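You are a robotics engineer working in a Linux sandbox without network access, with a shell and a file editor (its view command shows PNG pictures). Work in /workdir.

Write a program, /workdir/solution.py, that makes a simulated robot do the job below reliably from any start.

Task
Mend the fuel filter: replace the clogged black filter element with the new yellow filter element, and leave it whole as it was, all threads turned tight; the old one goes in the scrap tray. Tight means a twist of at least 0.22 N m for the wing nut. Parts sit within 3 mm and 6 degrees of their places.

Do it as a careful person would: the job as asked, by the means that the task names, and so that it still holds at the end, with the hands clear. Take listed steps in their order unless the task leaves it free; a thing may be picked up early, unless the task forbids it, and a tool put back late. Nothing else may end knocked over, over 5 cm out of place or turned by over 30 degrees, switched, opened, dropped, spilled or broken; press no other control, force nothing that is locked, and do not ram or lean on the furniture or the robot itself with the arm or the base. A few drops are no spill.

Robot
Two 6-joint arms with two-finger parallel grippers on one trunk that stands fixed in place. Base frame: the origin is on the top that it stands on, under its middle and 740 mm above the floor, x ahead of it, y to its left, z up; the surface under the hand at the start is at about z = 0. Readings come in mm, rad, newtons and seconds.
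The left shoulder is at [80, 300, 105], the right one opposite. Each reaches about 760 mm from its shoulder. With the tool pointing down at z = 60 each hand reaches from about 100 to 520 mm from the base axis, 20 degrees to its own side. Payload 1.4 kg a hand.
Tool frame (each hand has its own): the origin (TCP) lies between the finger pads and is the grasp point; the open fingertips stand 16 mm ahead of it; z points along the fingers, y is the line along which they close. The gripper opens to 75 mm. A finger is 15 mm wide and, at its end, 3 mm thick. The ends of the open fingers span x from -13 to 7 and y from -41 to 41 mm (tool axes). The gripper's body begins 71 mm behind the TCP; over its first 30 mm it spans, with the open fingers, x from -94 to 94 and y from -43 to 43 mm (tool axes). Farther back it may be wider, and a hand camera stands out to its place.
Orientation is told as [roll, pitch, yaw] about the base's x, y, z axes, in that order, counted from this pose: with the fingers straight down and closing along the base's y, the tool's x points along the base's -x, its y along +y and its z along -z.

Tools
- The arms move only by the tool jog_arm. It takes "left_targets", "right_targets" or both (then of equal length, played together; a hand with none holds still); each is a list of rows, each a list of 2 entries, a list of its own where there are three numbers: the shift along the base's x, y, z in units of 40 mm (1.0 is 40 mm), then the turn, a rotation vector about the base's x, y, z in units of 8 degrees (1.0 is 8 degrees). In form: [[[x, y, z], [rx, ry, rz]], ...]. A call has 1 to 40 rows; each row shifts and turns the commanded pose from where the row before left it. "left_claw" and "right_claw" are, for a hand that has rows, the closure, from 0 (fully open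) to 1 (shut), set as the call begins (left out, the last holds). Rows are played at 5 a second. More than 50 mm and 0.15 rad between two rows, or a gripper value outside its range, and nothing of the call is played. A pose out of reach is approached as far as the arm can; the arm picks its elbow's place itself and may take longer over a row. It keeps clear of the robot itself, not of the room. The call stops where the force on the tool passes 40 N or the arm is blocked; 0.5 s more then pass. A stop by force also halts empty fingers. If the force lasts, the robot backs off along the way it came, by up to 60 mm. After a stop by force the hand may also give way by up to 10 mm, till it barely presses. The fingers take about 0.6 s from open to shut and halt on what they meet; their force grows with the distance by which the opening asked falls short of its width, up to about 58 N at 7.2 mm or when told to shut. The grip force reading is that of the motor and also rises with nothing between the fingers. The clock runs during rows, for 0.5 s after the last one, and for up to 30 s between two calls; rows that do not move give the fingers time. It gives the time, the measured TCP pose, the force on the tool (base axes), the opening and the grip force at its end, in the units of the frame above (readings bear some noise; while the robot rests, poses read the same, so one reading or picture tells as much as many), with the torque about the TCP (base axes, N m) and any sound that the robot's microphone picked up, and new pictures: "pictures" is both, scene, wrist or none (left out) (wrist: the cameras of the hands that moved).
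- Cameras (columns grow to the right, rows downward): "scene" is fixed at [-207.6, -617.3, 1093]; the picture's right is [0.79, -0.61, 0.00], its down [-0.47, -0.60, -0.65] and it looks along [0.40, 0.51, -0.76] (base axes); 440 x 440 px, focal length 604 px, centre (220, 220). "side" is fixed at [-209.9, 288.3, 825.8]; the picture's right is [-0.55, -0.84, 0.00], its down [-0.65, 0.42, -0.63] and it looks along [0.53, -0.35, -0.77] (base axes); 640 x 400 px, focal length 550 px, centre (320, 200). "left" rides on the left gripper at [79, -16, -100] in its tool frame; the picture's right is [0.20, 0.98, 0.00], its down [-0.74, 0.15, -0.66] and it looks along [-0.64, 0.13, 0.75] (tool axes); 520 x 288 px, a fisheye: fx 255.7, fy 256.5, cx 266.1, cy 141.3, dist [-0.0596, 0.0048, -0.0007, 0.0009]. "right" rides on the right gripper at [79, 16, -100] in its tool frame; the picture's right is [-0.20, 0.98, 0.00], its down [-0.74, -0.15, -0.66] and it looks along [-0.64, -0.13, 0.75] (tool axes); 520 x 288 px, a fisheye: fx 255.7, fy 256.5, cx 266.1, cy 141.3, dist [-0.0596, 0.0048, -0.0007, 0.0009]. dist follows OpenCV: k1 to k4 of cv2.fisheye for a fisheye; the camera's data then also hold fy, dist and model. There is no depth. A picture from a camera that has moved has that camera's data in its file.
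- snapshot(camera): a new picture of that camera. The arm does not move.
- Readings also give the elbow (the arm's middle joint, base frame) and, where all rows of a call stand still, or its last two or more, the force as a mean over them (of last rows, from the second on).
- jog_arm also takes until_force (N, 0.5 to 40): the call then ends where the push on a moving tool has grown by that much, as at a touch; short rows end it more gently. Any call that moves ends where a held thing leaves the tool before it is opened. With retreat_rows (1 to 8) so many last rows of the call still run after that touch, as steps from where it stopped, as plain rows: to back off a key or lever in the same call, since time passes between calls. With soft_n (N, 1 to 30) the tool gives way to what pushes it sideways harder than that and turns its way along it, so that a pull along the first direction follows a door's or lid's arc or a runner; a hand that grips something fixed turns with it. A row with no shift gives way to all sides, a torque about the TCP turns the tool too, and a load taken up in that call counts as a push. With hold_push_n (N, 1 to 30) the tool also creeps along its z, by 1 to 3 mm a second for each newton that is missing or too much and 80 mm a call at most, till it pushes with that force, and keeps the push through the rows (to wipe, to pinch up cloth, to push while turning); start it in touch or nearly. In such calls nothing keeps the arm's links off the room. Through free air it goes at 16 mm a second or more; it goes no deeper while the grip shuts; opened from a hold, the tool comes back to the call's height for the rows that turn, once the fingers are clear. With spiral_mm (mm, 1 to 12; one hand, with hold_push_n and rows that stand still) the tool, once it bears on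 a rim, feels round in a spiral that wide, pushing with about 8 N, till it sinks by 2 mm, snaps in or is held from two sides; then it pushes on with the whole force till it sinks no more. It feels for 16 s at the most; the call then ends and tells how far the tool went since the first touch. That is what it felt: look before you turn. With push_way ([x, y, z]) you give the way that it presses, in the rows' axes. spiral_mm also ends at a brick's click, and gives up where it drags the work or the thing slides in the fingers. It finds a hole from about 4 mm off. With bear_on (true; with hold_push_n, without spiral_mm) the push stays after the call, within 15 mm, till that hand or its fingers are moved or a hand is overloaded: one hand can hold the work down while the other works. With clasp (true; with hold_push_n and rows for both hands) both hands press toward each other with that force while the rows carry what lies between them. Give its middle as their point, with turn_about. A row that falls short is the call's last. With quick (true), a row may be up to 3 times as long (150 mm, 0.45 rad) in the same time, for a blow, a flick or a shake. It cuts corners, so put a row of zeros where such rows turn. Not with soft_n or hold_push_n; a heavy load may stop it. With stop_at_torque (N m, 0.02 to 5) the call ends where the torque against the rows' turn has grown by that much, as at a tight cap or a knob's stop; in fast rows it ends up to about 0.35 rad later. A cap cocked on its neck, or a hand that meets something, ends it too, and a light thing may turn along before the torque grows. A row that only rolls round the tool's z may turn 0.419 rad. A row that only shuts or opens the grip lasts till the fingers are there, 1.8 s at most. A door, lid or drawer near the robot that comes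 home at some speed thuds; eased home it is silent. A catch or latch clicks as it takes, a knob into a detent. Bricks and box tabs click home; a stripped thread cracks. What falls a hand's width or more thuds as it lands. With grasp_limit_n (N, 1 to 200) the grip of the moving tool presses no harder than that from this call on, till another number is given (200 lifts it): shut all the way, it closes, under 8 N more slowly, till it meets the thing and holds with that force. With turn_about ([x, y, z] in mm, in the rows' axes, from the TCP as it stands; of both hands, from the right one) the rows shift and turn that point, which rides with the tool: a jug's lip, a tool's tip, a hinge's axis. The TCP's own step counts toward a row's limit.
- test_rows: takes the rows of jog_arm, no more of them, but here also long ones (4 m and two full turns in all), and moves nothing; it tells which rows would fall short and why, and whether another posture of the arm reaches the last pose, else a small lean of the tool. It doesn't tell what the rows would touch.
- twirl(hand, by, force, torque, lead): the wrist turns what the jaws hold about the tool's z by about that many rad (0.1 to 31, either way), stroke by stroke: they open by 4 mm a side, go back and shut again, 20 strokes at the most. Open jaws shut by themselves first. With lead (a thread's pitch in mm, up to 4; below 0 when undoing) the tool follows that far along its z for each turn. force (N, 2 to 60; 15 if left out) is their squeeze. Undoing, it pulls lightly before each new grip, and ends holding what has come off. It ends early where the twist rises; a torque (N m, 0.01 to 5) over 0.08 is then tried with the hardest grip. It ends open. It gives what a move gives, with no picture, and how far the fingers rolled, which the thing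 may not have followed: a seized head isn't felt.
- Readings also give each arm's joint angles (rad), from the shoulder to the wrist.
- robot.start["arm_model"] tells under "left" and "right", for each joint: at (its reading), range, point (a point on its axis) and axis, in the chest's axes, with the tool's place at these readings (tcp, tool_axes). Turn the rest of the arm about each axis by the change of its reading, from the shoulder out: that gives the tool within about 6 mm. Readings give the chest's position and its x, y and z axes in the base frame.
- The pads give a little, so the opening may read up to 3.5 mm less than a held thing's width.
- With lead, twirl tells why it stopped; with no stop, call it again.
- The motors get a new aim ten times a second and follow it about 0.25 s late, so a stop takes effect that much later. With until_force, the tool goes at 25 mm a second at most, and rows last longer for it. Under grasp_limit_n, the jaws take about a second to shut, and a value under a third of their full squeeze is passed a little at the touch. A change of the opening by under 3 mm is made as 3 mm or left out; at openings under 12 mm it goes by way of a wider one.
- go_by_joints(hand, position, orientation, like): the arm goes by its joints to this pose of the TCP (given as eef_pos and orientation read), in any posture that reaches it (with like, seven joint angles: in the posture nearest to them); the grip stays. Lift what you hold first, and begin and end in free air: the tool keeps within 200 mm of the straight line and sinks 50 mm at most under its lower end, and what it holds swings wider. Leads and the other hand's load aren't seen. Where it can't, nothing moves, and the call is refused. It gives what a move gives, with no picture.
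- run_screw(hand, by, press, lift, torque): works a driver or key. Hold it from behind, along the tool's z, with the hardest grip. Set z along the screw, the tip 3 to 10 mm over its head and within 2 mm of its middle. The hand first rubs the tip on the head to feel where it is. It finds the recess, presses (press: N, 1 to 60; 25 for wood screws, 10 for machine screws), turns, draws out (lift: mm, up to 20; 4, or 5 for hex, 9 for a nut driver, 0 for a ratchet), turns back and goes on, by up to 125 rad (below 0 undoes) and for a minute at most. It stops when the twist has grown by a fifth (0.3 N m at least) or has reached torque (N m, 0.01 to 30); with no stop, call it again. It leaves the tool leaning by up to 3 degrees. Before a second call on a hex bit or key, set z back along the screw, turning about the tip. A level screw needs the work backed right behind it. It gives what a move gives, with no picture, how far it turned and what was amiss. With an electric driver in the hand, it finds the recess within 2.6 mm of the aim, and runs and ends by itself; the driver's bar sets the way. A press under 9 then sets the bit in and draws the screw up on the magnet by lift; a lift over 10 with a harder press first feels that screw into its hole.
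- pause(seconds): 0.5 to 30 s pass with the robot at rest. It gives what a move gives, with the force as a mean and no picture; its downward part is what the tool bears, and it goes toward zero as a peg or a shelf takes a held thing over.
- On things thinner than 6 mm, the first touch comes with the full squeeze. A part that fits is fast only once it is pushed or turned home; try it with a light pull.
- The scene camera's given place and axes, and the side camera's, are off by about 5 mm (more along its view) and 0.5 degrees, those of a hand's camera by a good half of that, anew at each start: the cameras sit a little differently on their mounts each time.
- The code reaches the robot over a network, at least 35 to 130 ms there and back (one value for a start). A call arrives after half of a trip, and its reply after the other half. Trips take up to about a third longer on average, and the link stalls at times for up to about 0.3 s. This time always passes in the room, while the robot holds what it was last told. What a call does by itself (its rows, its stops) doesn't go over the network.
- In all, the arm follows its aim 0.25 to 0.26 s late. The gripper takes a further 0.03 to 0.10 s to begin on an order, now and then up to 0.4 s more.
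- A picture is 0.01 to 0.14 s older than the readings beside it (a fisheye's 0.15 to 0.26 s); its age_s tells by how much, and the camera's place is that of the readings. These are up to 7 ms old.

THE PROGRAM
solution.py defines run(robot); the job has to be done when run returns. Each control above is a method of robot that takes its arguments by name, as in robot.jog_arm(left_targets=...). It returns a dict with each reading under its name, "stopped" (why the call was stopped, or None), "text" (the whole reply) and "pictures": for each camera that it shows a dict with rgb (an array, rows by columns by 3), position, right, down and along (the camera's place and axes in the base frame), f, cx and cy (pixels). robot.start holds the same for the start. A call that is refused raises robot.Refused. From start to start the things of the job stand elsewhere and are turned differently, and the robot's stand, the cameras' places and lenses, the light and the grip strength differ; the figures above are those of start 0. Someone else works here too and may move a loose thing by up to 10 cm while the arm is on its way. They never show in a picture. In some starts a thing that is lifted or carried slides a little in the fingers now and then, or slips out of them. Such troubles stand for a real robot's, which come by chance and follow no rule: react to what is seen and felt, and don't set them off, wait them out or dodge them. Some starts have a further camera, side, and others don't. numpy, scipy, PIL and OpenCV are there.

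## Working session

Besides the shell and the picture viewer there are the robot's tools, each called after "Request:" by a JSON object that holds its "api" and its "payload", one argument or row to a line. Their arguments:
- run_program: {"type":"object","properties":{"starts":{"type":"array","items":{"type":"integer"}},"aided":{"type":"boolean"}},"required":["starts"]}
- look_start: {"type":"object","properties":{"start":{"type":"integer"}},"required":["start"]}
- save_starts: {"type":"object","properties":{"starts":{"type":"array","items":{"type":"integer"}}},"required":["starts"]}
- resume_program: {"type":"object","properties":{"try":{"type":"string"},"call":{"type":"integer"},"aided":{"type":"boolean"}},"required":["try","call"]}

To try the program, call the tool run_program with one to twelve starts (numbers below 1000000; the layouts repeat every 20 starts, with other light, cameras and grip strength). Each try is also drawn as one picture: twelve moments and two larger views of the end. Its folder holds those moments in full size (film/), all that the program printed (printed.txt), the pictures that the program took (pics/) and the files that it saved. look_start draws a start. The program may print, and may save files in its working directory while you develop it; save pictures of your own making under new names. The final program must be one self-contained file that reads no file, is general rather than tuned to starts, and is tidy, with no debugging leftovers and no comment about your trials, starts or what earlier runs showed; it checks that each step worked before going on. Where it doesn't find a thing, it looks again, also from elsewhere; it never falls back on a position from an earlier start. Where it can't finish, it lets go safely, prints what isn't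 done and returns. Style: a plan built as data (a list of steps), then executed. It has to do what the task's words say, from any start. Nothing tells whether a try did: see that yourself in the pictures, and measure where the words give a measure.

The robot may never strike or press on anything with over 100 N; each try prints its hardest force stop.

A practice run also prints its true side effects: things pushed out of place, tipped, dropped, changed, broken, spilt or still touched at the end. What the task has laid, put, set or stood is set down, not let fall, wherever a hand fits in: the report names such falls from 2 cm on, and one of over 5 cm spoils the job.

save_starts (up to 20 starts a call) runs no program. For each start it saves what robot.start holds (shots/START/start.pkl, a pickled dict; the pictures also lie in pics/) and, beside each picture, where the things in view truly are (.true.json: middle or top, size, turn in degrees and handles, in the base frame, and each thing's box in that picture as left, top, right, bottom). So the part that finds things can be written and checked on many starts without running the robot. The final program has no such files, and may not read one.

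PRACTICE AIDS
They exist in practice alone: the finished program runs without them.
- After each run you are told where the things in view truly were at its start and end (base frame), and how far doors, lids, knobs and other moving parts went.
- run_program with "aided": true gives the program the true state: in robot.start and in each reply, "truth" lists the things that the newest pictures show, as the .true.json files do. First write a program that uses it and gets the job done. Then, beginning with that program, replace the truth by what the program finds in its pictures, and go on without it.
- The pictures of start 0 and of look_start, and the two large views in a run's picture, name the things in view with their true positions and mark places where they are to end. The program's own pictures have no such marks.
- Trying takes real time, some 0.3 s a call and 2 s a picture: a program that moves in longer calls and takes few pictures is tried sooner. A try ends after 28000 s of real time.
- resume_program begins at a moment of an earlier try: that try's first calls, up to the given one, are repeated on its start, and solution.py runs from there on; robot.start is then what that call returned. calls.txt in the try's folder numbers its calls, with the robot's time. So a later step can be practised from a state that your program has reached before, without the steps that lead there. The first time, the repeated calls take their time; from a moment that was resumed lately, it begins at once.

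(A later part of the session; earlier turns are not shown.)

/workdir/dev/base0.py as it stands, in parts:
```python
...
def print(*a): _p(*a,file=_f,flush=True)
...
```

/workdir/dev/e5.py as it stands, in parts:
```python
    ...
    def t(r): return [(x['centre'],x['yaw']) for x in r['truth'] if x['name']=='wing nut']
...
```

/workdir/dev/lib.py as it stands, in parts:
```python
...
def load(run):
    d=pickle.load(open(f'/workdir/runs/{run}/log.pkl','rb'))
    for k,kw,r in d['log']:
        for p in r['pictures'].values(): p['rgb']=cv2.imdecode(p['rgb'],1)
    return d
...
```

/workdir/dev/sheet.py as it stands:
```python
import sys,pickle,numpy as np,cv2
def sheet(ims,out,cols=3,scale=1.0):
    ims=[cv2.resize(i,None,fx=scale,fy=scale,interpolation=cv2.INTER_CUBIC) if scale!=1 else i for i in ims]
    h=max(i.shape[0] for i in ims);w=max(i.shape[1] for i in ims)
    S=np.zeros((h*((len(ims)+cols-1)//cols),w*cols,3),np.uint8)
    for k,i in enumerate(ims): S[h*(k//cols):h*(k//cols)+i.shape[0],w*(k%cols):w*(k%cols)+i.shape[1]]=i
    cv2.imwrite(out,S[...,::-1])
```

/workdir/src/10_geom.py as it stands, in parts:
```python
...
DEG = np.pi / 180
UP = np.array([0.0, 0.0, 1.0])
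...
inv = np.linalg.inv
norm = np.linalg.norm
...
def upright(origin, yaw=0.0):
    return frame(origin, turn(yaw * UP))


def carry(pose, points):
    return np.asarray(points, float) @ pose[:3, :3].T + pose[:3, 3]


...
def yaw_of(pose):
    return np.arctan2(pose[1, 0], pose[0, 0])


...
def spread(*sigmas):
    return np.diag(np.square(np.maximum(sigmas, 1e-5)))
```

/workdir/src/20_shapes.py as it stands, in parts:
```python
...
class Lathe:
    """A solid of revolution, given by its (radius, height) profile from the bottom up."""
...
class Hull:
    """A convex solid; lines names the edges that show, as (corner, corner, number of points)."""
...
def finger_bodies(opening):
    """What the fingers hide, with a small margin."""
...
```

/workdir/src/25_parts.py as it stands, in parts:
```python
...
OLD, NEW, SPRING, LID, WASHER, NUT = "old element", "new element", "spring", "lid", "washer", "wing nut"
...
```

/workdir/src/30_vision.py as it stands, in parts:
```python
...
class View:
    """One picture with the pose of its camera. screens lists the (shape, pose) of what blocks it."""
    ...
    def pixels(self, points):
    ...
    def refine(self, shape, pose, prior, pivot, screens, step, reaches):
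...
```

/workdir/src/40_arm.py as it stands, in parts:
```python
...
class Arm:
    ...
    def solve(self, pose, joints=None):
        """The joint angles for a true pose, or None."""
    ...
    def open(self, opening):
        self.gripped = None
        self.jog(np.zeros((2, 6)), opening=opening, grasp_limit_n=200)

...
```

```bash
cd /workdir && cat dev/lib.py dev/t9.py dev/ov.py; ls runs dev; python3 -c "
import pickle
s=pickle.load(open('dev/samples.pkl','rb'))
print(type(s), len(s))
import collections
if isinstance(s,dict): print({k:len(v) for k,v in s.items()}); print(list(s.values())[0][0].keys())
else: print(collections.Counter(x['name'] for x in s), s[0].keys())
"
```

```text
import glob,pickle,sys,os
exec(''.join(open(f).read() for f in sorted(glob.glob('/workdir/src/[1-8]*.py'))))
sys.path.insert(0,'/workdir/dev')
from sheet import sheet
np.set_printoptions(precision=2,suppress=True,linewidth=200)
def load(run):
    d=pickle.load(open(f'/workdir/runs/{run}/log.pkl','rb'))
    for k,kw,r in d['log']:
        for p in r['pictures'].values(): p['rgb']=cv2.imdecode(p['rgb'],1)
    return d
def pic(d,call,fish=True):
    if call is None: return d['start']['pictures']['scene']
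    return [p for p in d['log'][call][2]['pictures'].values() if ('dist' in p)==fish][0]
def draw(rgb,us,box=(150,0,400,190),k=2.4,label=''):
    im=cv2.resize(rgb[box[1]:box[3],box[0]:box[2]],None,fx=k,fy=k,interpolation=cv2.INTER_CUBIC)
    im=np.clip(im*max(1,220/np.percentile(im,98)),0,255).astype(np.uint8)
    for u,col in zip(us,[(255,0,255),(0,255,255),(0,255,0),(255,128,0)]*5):
        for p in (u-box[:2]+.5)*k-.5: cv2.circle(im,(int(round(p[0])),int(round(p[1]))),1 if k>3 else 0,col,-1)
    cv2.putText(im,label,(4,14),0,.5,(0,0,0),3);cv2.putText(im,label,(4,14),0,.5,(255,255,0),1)
    return im
def over(d,call,fits=True,**kw):
    best={}
    for f in d['fits']:
        if f['call']==call and f['score']>=best.get(f['name'],{'score':-1})['score']: best[f['name']]=f
    p=list(d['log'][call][2]['pictures'].values())[0]
    return draw(p['rgb'],[f['px'] for f in best.values()] if fits else [],label=f'{call+1} '+' '.join('%s %.2f'%(k,f['score']) for k,f in best.items()),**kw)
def calls(d): return [i for i,(k,kw,r) in enumerate(d['log']) if r['pictures']]
def dg(s): return np.r_[s[:3], s[3:] / DEG]
def note(*a): print(*a)
exec(open('/workdir/dev/lib.py').read())
S={}
for run in sys.argv[1:]:
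    d=load(run);best={}
    for f in d['fits']:
        if f['fish'] and f['name'] in (NUT,WASHER,SPRING,OLD,LID) and f['hand'] is not None and f['call']>44:
            if f['pivot'] is not None and f['prior'][2,2]>1: continue
            if f['score']>best.get((f['call'],f['name']),{'score':.25})['score']: best[f['call'],f['name']]=f
    for (c,n),f in best.items():
        r=d['log'][c][2];side=list(r['pictures'])[0];P=f['pose'].copy();sz=.3
        if f['pivot'] is None:
            if abs(P[2,3])<2.5: P[2,3]=0
            elif n!=NUT and abs(P[2,3]-KINDS[n].seat)<3: P[2,3]=KINDS[n].seat
            eye=f['cam'][:3,3];h=KINDS[n].height/2*UP;q=f['pose'][:3,3]+h;P[:3,3]=eye+(q-eye)*(P[2,3]+h[2]-eye[2])/(q[2]-eye[2])-h
        else: P=f['pose0']
        S.setdefault(n,[]).append(dict(run=run,call=c,pic=r['pictures'][side],cam=f['cam'],hand=f['hand'],w=r[side+'_gripper_width'],pose=P,held=f['pivot'] is not None,score=f['score']))
pickle.dump(S,open('dev/samples.pkl','wb'))
for n in S: print(n,len(S[n]),np.percentile([s['score'] for s in S[n]],[0,10,50,90]))
ims=[]
for n in (NUT,WASHER,SPRING):
    L=sorted(S[n],key=lambda s:norm(s['cam'][:3,3]-s['pose'][:3,3]));L=[s for s in L if not s['held']][:12:3]+[s for s in L if s['held']][-2:]
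    for s in L[:6]:
        v=View(s['pic'],s['cam']);m=v.pixels(carry(s['pose'],KINDS[n].height/2*UP)).astype(int)
        ims.append(draw((255*(s['pic']['rgb']/255.)**.6).astype(np.uint8),[v.outline(KINDS[n].shape,s['pose'])[1]],box=(m[0]-30,m[1]-40,m[0]+30,m[1]+50),k=5))
sheet(ims,'/tmp/a.png',6)
# ov.py run name k box call...   (calls as in out.txt); draws the last two fits of that name
exec(open('/workdir/dev/lib.py').read())
d=load(sys.argv[1]);k=float(sys.argv[2]);box=eval(sys.argv[3]);ims=[]
for c in sys.argv[4:]:
    c=int(c)-1;fs=[f for f in d['fits'] if f['call']==c and f['name']!='base']
    if len(fs)>2: fs=[max(fs,key=lambda f:f['score'])]
    p=list(d['log'][c][2]['pictures'].values())[0]
    rgb=(255*(p['rgb']/255.)**.6).astype(np.uint8)
    ims.append(draw(rgb,[f['px'] for f in fs],box=box,k=k,label=f'{c+1} '+' '.join('%.2f'%f['score'] for f in fs)))
w=ims[0].shape[1];sheet(ims,'/tmp/a.png',min(len(ims),max(1,1700//w)),1)
dev:
ba.pkl
base0.py
e1.py
e2.py
e3.py
e4.py
e5.py
hook.py
lib.py
mount.pkl
o.sh
ov.py
samples.pkl
sheet.py
t1.py
t2.py
t3.py
t4.py
t5.py
t6.py
t7.py
t8.py
t9.py
v0.py
v1.py

runs:
002_start0
003_start0
003_start13
003_start2
003_start9
004_start12
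005_start0
006_start0
007_start0
008_start0
009_start0
009_start9
010_start0
011_start0
012_start1
012_start11
012_start4
012_start7
013_start1
014_start1
<class 'dict'> 5
{'wing nut': 69, 'washer': 10, 'lid': 10, 'spring': 12, 'old element': 18}
dict_keys(['run', 'call', 'pic', 'cam', 'hand', 'w', 'pose', 'held', 'score'])
```

```bash
cd /workdir && cat > dev/t10.py <<'E'
exec(open('/workdir/dev/lib.py').read())
S=pickle.load(open('dev/samples.pkl','rb'))[NUT]
L=[]
for s in S:
    eye=carry(inv(s['pose']),s['cam'][:3,3]); L.append((abs(eye[1])/norm(eye),norm(eye),s,eye))
L.sort(key=lambda a:-a[0])
print([(round(a,2),round(b)) for a,b,_,_ in L][:20])
ims=[]
for a,b,s,eye in L[:8]:
    v=View(s['pic'],s['cam']);k=8
    x,z=np.meshgrid(np.arange(-25,25,1/k),np.arange(26,-4,-1/k))
    P=carry(s['pose'],np.stack([x,0*x+1.8*np.sign(eye[1]),z],-1))
    im=cv2.remap((255*(s['pic']['rgb']/255.)**.7).astype(np.uint8),v.pixels(P).astype(np.float32),None,cv2.INTER_CUBIC)
    o=np.array([(8.3, 3.5), (12, 3.5), (14, 5.5), (20.2, 14.5), (19, 19), (16, 21.2), (12, 19.5), (8.3, 13.5)])
    for sd in(-1,1):
        for p in o: cv2.circle(im,(int((sd*p[0]+25)*k),int((26-p[1])*k)),2,(255,0,255),-1)
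    ims.append(im)
sheet(ims,'/tmp/a.png',4)
E
python3 dev/t10.py
```

```text
[(np.float64(0.49), 177), (np.float64(0.18), 149), (np.float64(0.15), 137), (np.float64(0.14), 145), (np.float64(0.14), 146), (np.float64(0.14), 145), (np.float64(0.14), 136), (np.float64(0.14), 135), (np.float64(0.14), 135), (np.float64(0.13), 138), (np.float64(0.13), 135), (np.float64(0.13), 149), (np.float64(0.13), 136), (np.float64(0.13), 135), (np.float64(0.13), 136), (np.float64(0.13), 136), (np.float64(0.12), 148), (np.float64(0.12), 148), (np.float64(0.12), 135), (np.float64(0.12), 148)]
```

View /tmp/a.png

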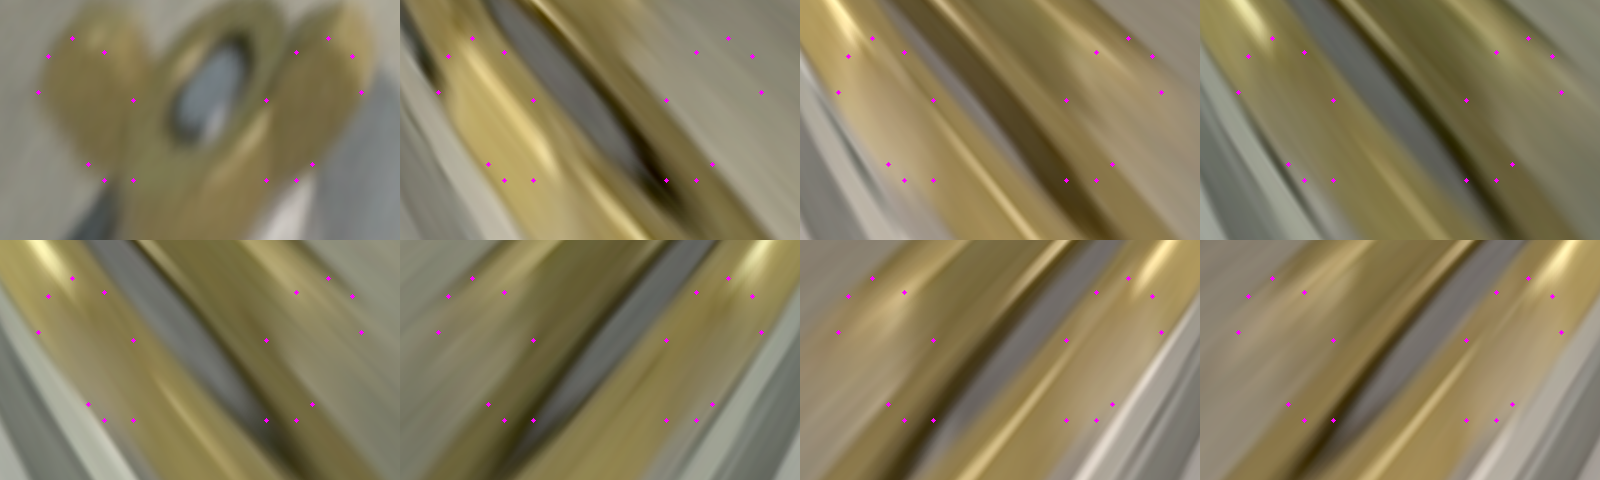

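```bash
cd /workdir && cat > dev/t11.py <<'E'
exec(open('/workdir/dev/lib.py').read())
out=[]
for run in ['012_start1','012_start11','012_start4','012_start7','011_start0']:
    d=load(run)
    tn=[t for t in d['start']['truth'] if t['name']=='wing nut'][0]
    tl=[t for t in d['start']['truth'] if t['name']=='filter lid'][0]
    print(run,tn)
    fs=[f for f in d['fits'] if f['name']=='base' and f['fish'] and f['call']<45 and f['score']>.35]
    for f in fs:
        B=f['pose0']; cam=B@inv(f['pose'])@f['cam']
        r=d['log'][f['call']][2];side=list(r['pictures'])[0]
        yaw=yaw_of(B)+(tn['yaw']-tl['yaw'])*DEG
        out.append(dict(run=run,call=f['call'],pic=r['pictures'][side],cam=cam,hand=B@inv(f['pose'])@f['hand'],w=r[side+'_gripper_width'],pose=upright(B[:3,3]+109.2*UP,yaw),held=False))
pickle.dump(out,open('dev/nut0.pkl','wb'))
L=[]
for s in out:
    eye=carry(inv(s['pose']),s['cam'][:3,3]); L.append((abs(eye[1])/norm(eye),norm(eye),s,eye))
L.sort(key=lambda a:-a[0])
print([(float(round(a,2)),round(b)) for a,b,_,_ in L][:20])
ims=[]
for a,b,s,eye in L[:8]:
    v=View(s['pic'],s['cam']);k=8
    x,z=np.meshgrid(np.arange(-25,25,1/k),np.arange(30,-4,-1/k))
    P=carry(s['pose'],np.stack([x,0*x,z],-1))
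    im=cv2.remap((255*(s['pic']['rgb']/255.)**.7).astype(np.uint8),v.pixels(P).astype(np.float32),None,cv2.INTER_CUBIC)
    o=np.array([(8.3, 3.5), (12, 3.5), (14, 5.5), (20.2, 14.5), (19, 19), (16, 21.2), (12, 19.5), (8.3, 13.5)])
    for sd in(-1,1):
        for p in o: cv2.circle(im,(int((sd*p[0]+25)*k),int((30-p[1])*k)),2,(255,0,255),-1)
    ims.append(im)
sheet(ims,'/tmp/a.png',4)
E
python3 dev/t11.py
```

```text
012_start1 {'name': 'wing nut', 'centre': [295.0, 26.0, 120.0], 'size': [41.0, 18.0, 21.0], 'yaw': -93.0, 'tilt': 0, 'foot_top_z': [109.0, 130.0]}
012_start11 {'name': 'wing nut', 'centre': [290.0, -50.0, 120.0], 'size': [41.0, 18.0, 21.0], 'yaw': -88.0, 'tilt': 0, 'foot_top_z': [109.0, 130.0]}
012_start4 {'name': 'wing nut', 'centre': [245.0, -82.0, 120.0], 'size': [41.0, 18.0, 21.0], 'yaw': -83.0, 'tilt': 0, 'foot_top_z': [109.0, 130.0]}
012_start7 {'name': 'wing nut', 'centre': [292.0, 132.0, 120.0], 'size': [41.0, 18.0, 21.0], 'yaw': -95.0, 'tilt': 0, 'foot_top_z': [109.0, 130.0]}
011_start0 {'name': 'wing nut', 'centre': [248.0, 41.0, 120.0], 'size': [41.0, 18.0, 21.0], 'yaw': -87.0, 'tilt': 0, 'foot_top_z': [109.0, 130.0]}
[(0.79, 159), (0.63, 245), (0.62, 255), (0.61, 211), (0.59, 251), (0.55, 238), (0.55, 214), (0.54, 212), (0.52, 174), (0.52, 200), (0.48, 242), (0.47, 175), (0.47, 174), (0.46, 174), (0.46, 206), (0.45, 247), (0.45, 163), (0.44, 191), (0.44, 177), (0.44, 173)]
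```

View /tmp/a.png

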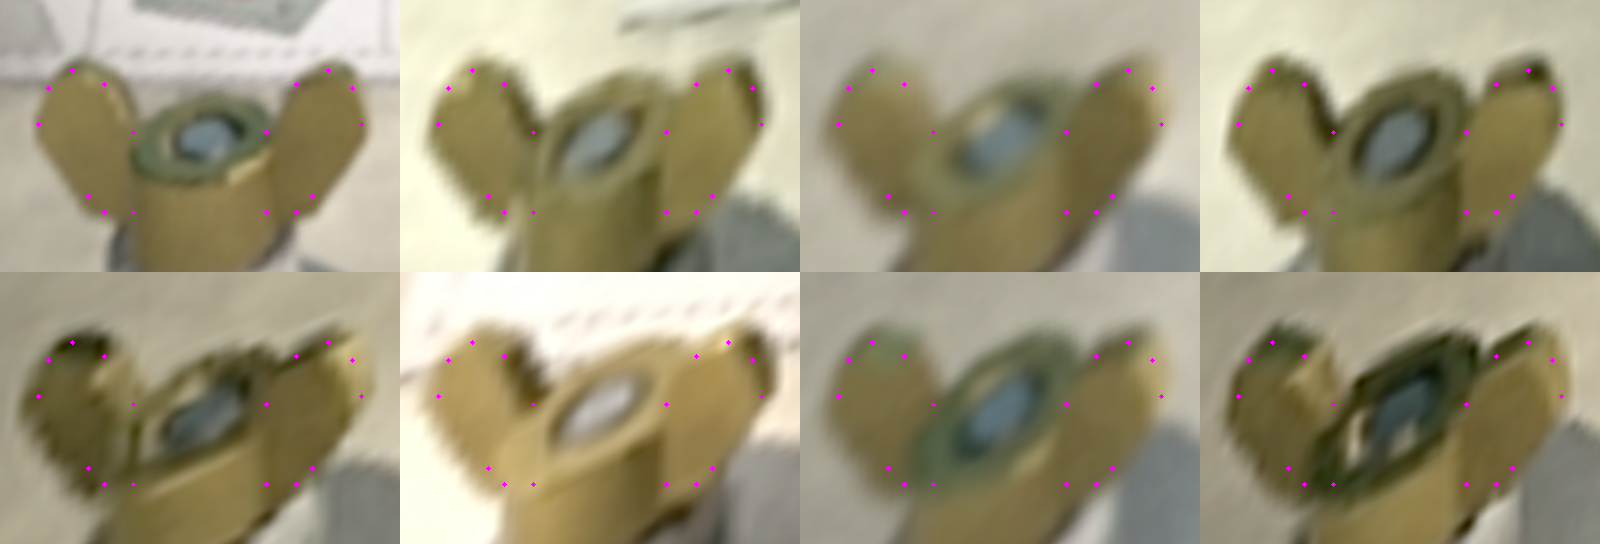

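```bash
cd /workdir && cat > dev/t12.py <<'E'
exec(open('/workdir/dev/lib.py').read())
cv2.setNumThreads(1)
S=pickle.load(open('dev/samples.pkl','rb'))[NUT][::2]+pickle.load(open('dev/nut0.pkl','rb'))[::3]
for s in S: s['v']=View(s['pic'],s['cam'],[(finger_bodies(s['w']),s['hand'])])
P=dict(t=1.8,r=8.75,r0=8.75,h=12.4,hole=4.9,x1=12,z1=3.5,x3=20.2,z3=14.5,x4=19,z4=19,x5=16,z5=21.2,x6=12,z6=19.5,z7=13.5,x7=8.3)
def mk(P,ridge=True):
    o=[(8.3,3.5),(P['x1'],P['z1']),(P['x3'],P['z3']),(P['x4'],P['z4']),(P['x5'],P['z5']),(P['x6'],P['z6']),(P['x7'],P['z7'])]
    W=[]
    for side in(-1,1):
        c=[(side*x,y,z) for y in(-P['t'],P['t']) for x,z in o]
        l=[(k+i,k+i+1,n) for k in(0,7) for i,n in enumerate((2,9,3,3,3,4))]
        W.append(Hull(c,l+([(i,i+7,2) for i in(2,3,4)] if ridge else [])))
    return [Lathe([(P['r0'],0),(P['r'],P['h'])],rings=[(P['hole'],P['h'])])]+W
def ev(sh,upd=False):
    sc=[]
    for s in S:
        pr=spread(.5,.5,.3,.005,.005,.1) if not s['held'] else spread(.7,.7,.5,.015,.015,.1)
        f=s['v'].refine(sh,s['pose'],pr,s['pose'][:3,3],(),s.get('step',np.zeros(6)),(3,2,1.5,1.5) if upd else (1.5,1.5))
        if upd: s['step']=f.step
        sc.append(f.score)
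    return np.array(sc)
a=ev(mk(P),True);print(a.mean(),ev(mk(P,False)).mean())
best=ev(mk(P,False)).mean()
for it in range(3):
    for k in P:
        st=(.5 if k[0] in 'xz' else .2)/(1+it*.5)
        for sg in(-1,1):
            n=0
            while n<3:
                Q=dict(P);Q[k]+=sg*st;e=ev(mk(Q,False)).mean()
                if e>best+.0004: P,best=Q,e;n+=1
                else: break
            if n: break
    a=ev(mk(P,False),True);best=ev(mk(P,False)).mean()
    print(round(best,3),np.percentile(a,[0,10,50,90]),{k:round(v,2) for k,v in P.items()},flush=True)
E
timeout 560 python3 dev/t12.py
```

```text
0.44621190124342525 0.46679962286540844
0.495 [0.35 0.42 0.51 0.56] {'t': 2.0, 'r': 8.75, 'r0': 8.75, 'h': 12.4, 'hole': 5.1, 'x1': 12, 'z1': 3.5, 'x3': 21.7, 'z3': 14.0, 'x4': 19, 'z4': 19.5, 'x5': 15.5, 'z5': 20.7, 'x6': 11.5, 'z6': 19.5, 'z7': 13.5, 'x7': 8.3}
0.528 [0.39 0.47 0.53 0.6 ] {'t': 1.87, 'r': 8.75, 'r0': 8.75, 'h': 12.4, 'hole': 5.1, 'x1': 13.0, 'z1': 2.83, 'x3': 21.37, 'z3': 14.0, 'x4': 18.67, 'z4': 19.5, 'x5': 16.17, 'z5': 20.37, 'x6': 11.5, 'z6': 19.5, 'z7': 13.5, 'x7': 8.3}
0.53 [0.4  0.47 0.53 0.6 ] {'t': 1.87, 'r': 8.75, 'r0': 8.75, 'h': 12.4, 'hole': 5.1, 'x1': 13.25, 'z1': 2.83, 'x3': 21.37, 'z3': 14.0, 'x4': 18.67, 'z4': 19.5, 'x5': 16.42, 'z5': 20.37, 'x6': 11.5, 'z6': 19.5, 'z7': 13.5, 'x7': 8.3}
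```

```bash
cd /workdir && python3 - <<'E'
import json,glob
for s in range(20):
    T={}
    for f in glob.glob(f'shots/{s}/**/*.true.json',recursive=True):
        d=json.load(open(f)); d=d if isinstance(d,list) else d.get('things',d)
        for t in d: T[t['name']]=t
    if s==3:
        for t in T.values(): print({k:v for k,v in t.items() if k!='box'})
    F=T['filter lid']['centre']
    print(s,F[:2],T['filter lid']['yaw'],[(n[:8],[round(a-b) for a,b in zip((t.get('centre') or t.get('top'))[:2],F)],t.get('yaw')) for n,t in T.items() if any(k in n for k in('leaf','board','yellow','scrap'))])
E
```

```text
0 [248.0, 41.0] -87.0 [('yellow f', [39, 159], -48.0), ('scrap', [42, -152], -75.0), ('parts bo', [25, -345], -87.0)]
1 [295.0, 26.0] -93.0 [('yellow f', [-82, 111], -176.0), ('scrap', [-29, -147], -83.0), ('parts bo', [-6, -345], -93.0)]
2 [248.0, -26.0] -86.0 [('yellow f', [-83, 142], 23.0), ('scrap', [-17, -154], -74.0), ('parts bo', [35, -343], -86.0)]
{'name': 'yellow filter element', 'centre': [389.0, 5.0, 25.0], 'size': [54.0, 54.0, 50.0], 'yaw': -119.0, 'tilt': 0, 'foot_top_z': [0.0, 50.0]}
{'name': 'filter lid', 'centre': [258.0, 49.0, 73.0], 'size': [68.0, 68.0, 57.0], 'yaw': -92.0, 'tilt': 0, 'foot_top_z': [44.0, 101.0]}
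{'name': 'nylon sealing washer', 'centre': [258.0, 49.0, 105.0], 'size': [23.0, 22.0, 8.0], 'yaw': -92.0, 'tilt': 0, 'foot_top_z': [101.0, 109.0]}
{'name': 'wing nut', 'centre': [258.0, 49.0, 120.0], 'size': [41.0, 18.0, 21.0], 'yaw': -92.0, 'tilt': 0, 'foot_top_z': [109.0, 130.0]}
{'name': 'scrap', 'top': [242.0, -98.0, 4.0], 'size': [114.0, 114.0], 'yaw': -89.0}
{'name': 'delivery valve', 'centre': [233.0, -273.0, 23.0], 'size': [22.0, 22.0, 22.0], 'yaw': -92.0, 'tilt': 0, 'foot_top_z': [12.0, 34.0]}
{'name': 'copper washer', 'centre': [231.0, -325.0, 21.0], 'size': [22.0, 21.0, 2.0], 'yaw': -92.0, 'tilt': 0, 'foot_top_z': [20.0, 22.0]}
{'name': 'pump barrel', 'centre': [280.0, -219.0, 36.0], 'size': [22.0, 22.0, 47.0], 'yaw': -92.0, 'tilt': 0, 'foot_top_z': [12.0, 59.0]}
{'name': 'valve spring', 'centre': [273.0, -377.0, 22.0], 'size': [12.0, 12.0, 19.0], 'yaw': -92.0, 'tilt': 0, 'foot_top_z': [12.0, 31.0]}
{'name': 'parts board', 'centre': [254.0, -296.0, 22.0], 'size': [200.0, 190.0, 44.0], 'yaw': -92.0, 'tilt': 0, 'foot_top_z': [0.0, 44.0]}
3 [258.0, 49.0] -92.0 [('yellow f', [131, -44], -119.0), ('scrap', [-16, -147], -89.0), ('parts bo', [-4, -345], -92.0)]
4 [245.0, -82.0] -83.0 [('yellow f', [-135, 154], 169.0), ('scrap', [-1, -166], -81.0), ('parts bo', [50, -342], -83.0), ('scrap tr', [-1, -166], -81.0)]
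5 [290.0, 14.0] -89.0 [('yellow f', [-145, 30], -151.0), ('scrap', [-61, -131], -98.0), ('parts bo', [15, -345], -89.0)]
6 [244.0, 32.0] -84.0 [('yellow f', [-120, 84], -52.0), ('scrap', [24, -143], -90.0), ('parts bo', [49, -342], -84.0)]
7 [292.0, 132.0] -95.0 [('yellow f', [-69, 218], 173.0), ('scrap', [-99, -127], -125.0), ('fuel fil', [283, 88], -105.0), ('parts bo', [-23, -344], -95.0)]
8 [281.0, 28.0] -97.0 [('yellow f', [-46, 160], 96.0), ('scrap', [20, -146], -73.0), ('parts bo', [-32, -343], -97.0)]
9 [263.0, 34.0] -95.0 [('yellow f', [-138, 46], -7.0), ('scrap', [-110, -133], -104.0), ('parts bo', [-22, -344], -95.0)]
10 [217.0, 25.0] -90.0 [('yellow f', [55, 94], 54.0), ('scrap', [23, -141], -86.0), ('parts bo', [7, -345], -90.0)]
11 [290.0, -50.0] -88.0 [('yellow f', [-6, 210], -119.0), ('scrap', [92, -133], -76.0), ('parts bo', [20, -345], -88.0), ('scrap tr', [92, -133], -76.0)]
12 [276.0, -72.0] -85.0 [('yellow f', [50, 119], 29.0), ('scrap', [47, -151], -98.0), ('scrap tr', [47, -151], -98.0), ('parts bo', [38, -343], -85.0)]
13 [253.0, -38.0] -94.0 [('yellow f', [-124, 145], 172.0), ('scrap', [-26, -143], -88.0), ('parts bo', [-14, -344], -94.0)]
14 [248.0, -84.0] -85.0 [('yellow f', [-38, 188], -9.0), ('parts bo', [38, -343], -85.0)]
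15 [258.0, -14.0] -92.0 [('yellow f', [-137, 60], 86.0), ('scrap', [38, -136], -85.0), ('parts bo', [-1, -345], -92.0), ('scrap tr', [38, -136], -85.0)]
16 [222.0, 33.0] -93.0 [('yellow f', [-72, 104], -51.0), ('scrap', [-58, -150], -90.0), ('parts bo', [-6, -345], -93.0)]
17 [243.0, -22.0] -96.0 [('yellow f', [-2, 170], -25.0), ('scrap', [-3, -142], -95.0), ('parts bo', [-26, -344], -96.0), ('scrap tr', [-3, -142], -95.0)]
18 [267.0, 12.0] -92.0 [('yellow f', [-16, 153], 50.0), ('scrap', [27, -155], -95.0), ('parts bo', [-3, -345], -92.0)]
19 [246.0, 48.0] -85.0 [('yellow f', [-110, -45], -12.0), ('scrap', [-9, -164], -82.0), ('parts bo', [43, -343], -85.0)]
```

```bash
cd /workdir && python3 - <<'E'
import sys,pickle,cv2
sys.path.insert(0,'dev')
from sheet import sheet
ims=[]
for s in (3,12):
    d=pickle.load(open(f'shots/{s}/start.pkl','rb'))
    ims+=[cv2.resize(d['pictures']['scene']['rgb'][60:335],(704,440)),cv2.resize(d['pictures']['side']['rgb'],(704,440))]
sheet(ims,'/tmp/a.png',2)
E
```

```text
(no output)
```

View /tmp/a.png

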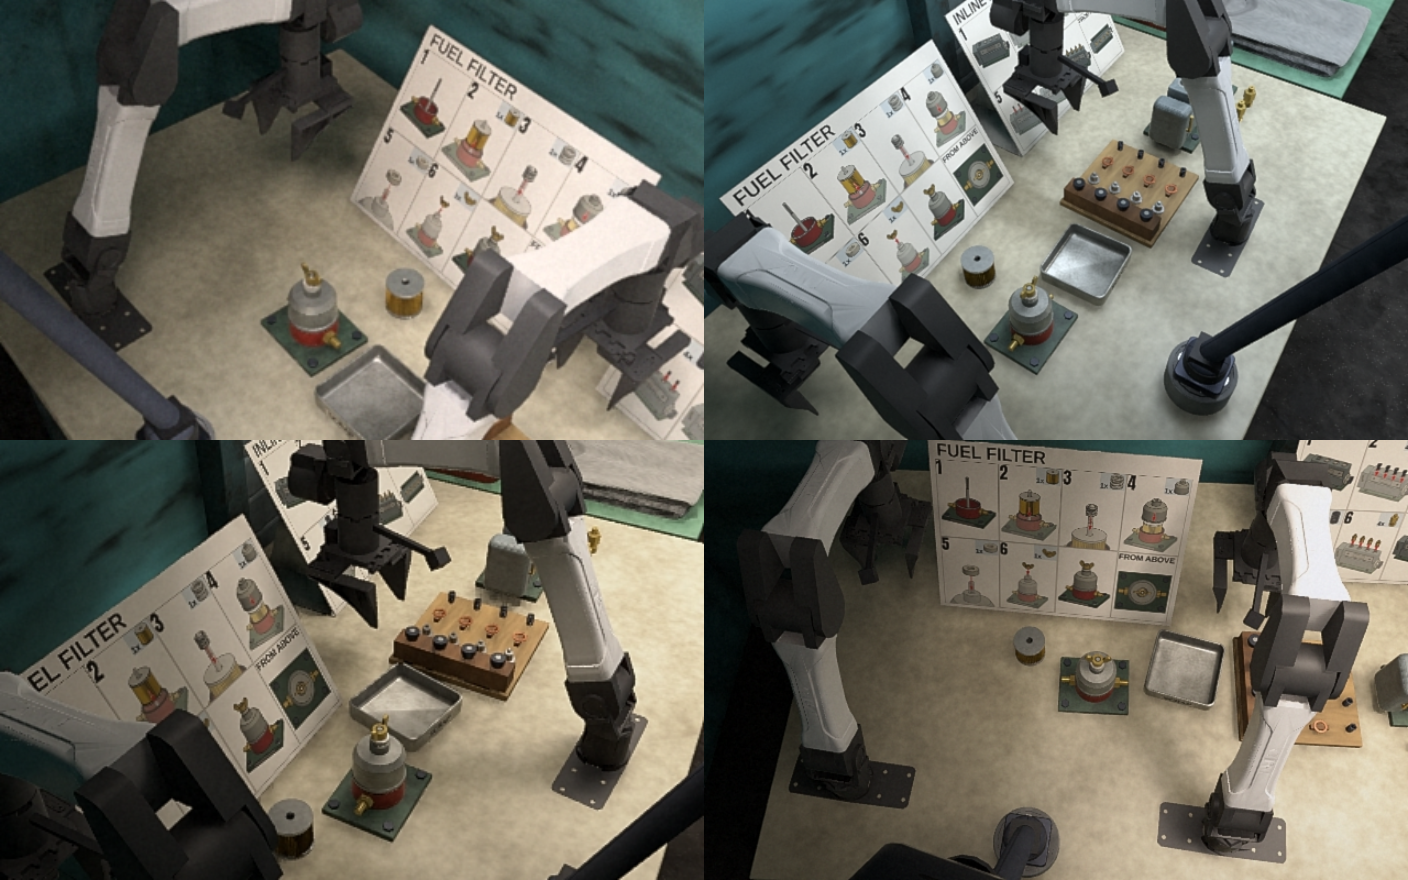

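```bash
cd /workdir && grep -h -o '{"name": "fuel fil[^}]*}' -r shots | head -2; python3 - <<'E'
exec(open('/workdir/dev/lib.py').read())
import json
for f in glob.glob('shots/7/**/*.true.json',recursive=True):
    d=json.load(open(f)); d=d if isinstance(d,list) else d.get('things',d)
    print([t for t in d if 'fuel' in t['name']])
d=pickle.load(open('shots/3/start.pkl','rb'))
def ray(p,u,v):
    r=np.array(p['along'])+np.array(p['right'])*(u-p['cx'])/p['f']+np.array(p['down'])*(v-p['cy'])/p['f'];return np.array(p['position']),r/norm(r)
def tri(a,b):
    A=sum(np.eye(3)-np.outer(r,r) for o,r in(a,b));return np.linalg.solve(A,sum((np.eye(3)-np.outer(r,r))@o for o,r in(a,b)))
sc,si=d['pictures']['scene'],d['pictures']['side']
print('top right',tri(ray(sc,661/1.6,177/1.6+60),ray(si,(933-704)/1.1,40/1.1)))
for p,u,v in((sc,350/1.6,203/1.6+60),(si,(1014-704)/1.1,181/1.1),(si,(925-704)/1.1,277/1.1)):
    o,r=ray(p,u,v);print('foot',o-r*o[2]/r[2])
E
```

```text
{"name": "fuel filter leaflet", "centre": [575.0, 220.0, 133.0], "size": [420.0, 193.0, 265.0], "yaw": -105.0, "tilt": 0, "foot_top_z": [0.0, 265.0], "box": [425, 41, 537, 250]}
{"name": "fuel filter leaflet", "centre": [575.0, 220.0, 133.0], "size": [420.0, 193.0, 265.0], "yaw": -105.0, "tilt": 0, "foot_top_z": [0.0, 265.0], "box": [272, 66, 423, 252]}
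[{'name': 'fuel filter leaflet', 'centre': [575.0, 220.0, 133.0], 'size': [420.0, 193.0, 265.0], 'yaw': -105.0, 'tilt': 0, 'foot_top_z': [0.0, 265.0], 'box': [425, 41, 537, 250]}]
[{'name': 'fuel filter leaflet', 'centre': [575.0, 220.0, 133.0], 'size': [420.0, 193.0, 265.0], 'yaw': -105.0, 'tilt': 0, 'foot_top_z': [0.0, 265.0], 'box': [272, 66, 423, 252]}]
[{'name': 'fuel filter leaflet', 'centre': [575.0, 220.0, 133.0], 'size': [420.0, 193.0, 265.0], 'yaw': -105.0, 'tilt': 0, 'foot_top_z': [0.0, 265.0], 'box': [455, 33, 533, 216]}]
[{'name': 'fuel filter leaflet', 'centre': [575.0, 220.0, 133.0], 'size': [420.0, 193.0, 265.0], 'yaw': -105.0, 'tilt': 0, 'foot_top_z': [0.0, 265.0], 'box': [-1, 48, 352, 403]}]
top right [ 592.86 -205.19  263.3 ]
foot [460.4  217.75   0.  ]
foot [ 447.77 -203.15    0.  ]
foot [457.75  57.58   0.  ]
```

```bash
cd /workdir && grep -h "stroke" runs/012_start1/out.txt | tail -3; cat dev/e5.py | head -40; grep -h ">>" runs/012_start1/out.txt | cut -c1-260 | sed 's/^\[[0-9]*\]//' | sed 's/[0-9.-]\+/N/g' | sort | uniq -c | sort -rn | head
```

```text
[429]   stroke -181 of -181 [0.03, -0.06, 0.07] [-0.49 -0.72 -0.06 -0.85  0.32  0.75] 17.1
[438]   stroke -182 of -183 [0.24, 0.12, 0.03] [ 0.11 -0.51 -0.15 -0.47  0.67  0.83] 16.8
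[447]   stroke -111 of -183 [-0.23, -0.05, 0.0] [0. 0. 0. 0. 0. 0.] 15.7
def main(robot):
    import types
    def t(r): return [(x['centre'],x['yaw']) for x in r['truth'] if x['name']=='wing nut']
    for i in range(22):
        r=robot.jog_arm(left_targets=[[[0,0,0],[0,0,-.25]],[[0,0,0],[0,0,0]]])
        note(i,'%.1f'%(r['left_orientation'][2]/DEG),r['left_wrist_torque'],r['left_contact_force'],r['left_gripper_width'],t(r))
        if abs(r['left_wrist_torque'][2])>.9: break
      1     >> ['stopped in row N (left hand): the torque grew by the amount asked; the commanded pose is now the measured one']
      1     >> ['left hand out of reach, approached as far as the arm can: row N (row N: joint N at its end (N is at the shoulder); short by N mm and N rad)']
```

```bash
cd /workdir && head -30 runs/014_start1/out.txt | cut -c1-120; grep -B3 -A3 "out of reach" runs/012_start1/out.txt | cut -c1-200
```

```text
[1] 0 -55.8 [-0.14, 0.03, -0.02] [-0.1, 0.9, 0.3] 16.2 [([295.0, 26.0, 120.0], -41.0)]
[2] 1 -57.9 [-0.07, 0.14, -0.03] [1.8, -0.6, -0.5] 15.9 [([295.0, 26.0, 120.0], -41.0)]
[3] 2 -59.3 [-0.32, 0.13, 0.1] [0.5, 0.6, 0.5] 15.9 [([295.0, 26.0, 120.0], -41.0)]
[4] 3 -60.3 [-0.37, 0.01, 0.22] [-1.6, 1.3, 0.4] 15.7 [([295.0, 26.0, 120.0], -41.0)]
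[5] 4 -61.5 [0.07, 0.12, 0.3] [1.8, -2.2, 2.2] 15.7 [([295.0, 26.0, 120.0], -42.0)]
[6] 5 -63.5 [-0.28, 0.06, 0.32] [1.0, -0.2, 0.4] 15.7 [([295.0, 26.0, 120.0], -44.0)]
[7] 6 -65.1 [-0.28, 0.12, 0.37] [1.1, -0.6, 0.7] 15.7 [([295.0, 26.0, 120.0], -45.0)]
[8] 7 -66.8 [-0.44, -0.02, 0.42] [2.5, -1.1, 0.3] 15.7 [([295.0, 26.0, 120.0], -47.0)]
[9] 8 -68.6 [-0.09, 0.08, 0.46] [0.8, -0.7, 0.9] 15.7 [([295.0, 26.0, 120.0], -49.0)]
[10] 9 -70.1 [-0.43, -0.02, 0.49] [0.3, -0.3, 0.9] 15.7 [([295.0, 26.0, 120.0], -50.0)]
[11] 10 -71.9 [-0.27, 0.17, 0.53] [2.0, -1.8, 1.9] 15.7 [([295.0, 26.0, 120.0], -52.0)]
[12] 11 -73.7 [-0.52, -0.1, 0.55] [0.9, 0.7, -0.3] 15.7 [([295.0, 26.0, 120.0], -54.0)]
[13] 12 -75.7 [0.0, 0.21, 0.58] [2.4, -1.9, 1.4] 15.7 [([295.0, 26.0, 120.0], -55.0)]
[14] 13 -77.7 [-0.04, 0.36, 0.62] [2.9, -2.8, 2.6] 15.9 [([295.0, 26.0, 120.0], -57.0)]
[15] 14 -79.1 [-0.13, 0.1, 0.72] [5.6, -3.9, 2.7] 15.9 [([295.0, 26.0, 120.0], -59.0)]
[16] 15 -80.9 [-0.11, 0.14, 0.69] [0.4, -0.3, 0.0] 15.9 [([295.0, 26.0, 120.0], -60.0)]
[17] 16 -82.4 [-0.36, 0.05, 0.77] [-0.7, 0.0, 1.1] 15.9 [([295.0, 26.0, 120.0], -62.0)]
[18] 17 -84.3 [-0.34, 0.02, 0.78] [0.4, -0.6, 1.4] 15.9 [([295.0, 26.0, 120.0], -64.0)]
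[19] 18 -85.8 [-0.25, -0.08, 0.96] [-1.3, -0.4, 0.5] 15.9 [([295.0, 26.0, 120.0], -65.0)]
[19] cpu 0.04424712799999997
[336]   first -4.75
[337]   enter -4.74 [-1.1, 0.9, -0.2] [-0.2   0.21  1.26]
[339]    down 117.26 117.16 [1.68, -1.51, 2.54] [-0.38 -0.07  3.16]
[342]    >> ['left hand out of reach, approached as far as the arm can: row 4 (row 4: joint 4 at its end (1 is at the shoulder); short by 6.0 mm and 0.0 rad)']
[343]    self [ 0.22  0.47  0.03  0.08 -0.02  0.01] 0.73 87
[343]    sight wing nut [-0.35 -0.19  0.04 -0.    0.03 -0.81] 0.51 155 z 117.30 yaw 131 err [-0.2  0.5  0.8] tilt 0/0
[343] STEP turn the wing nut tight
```

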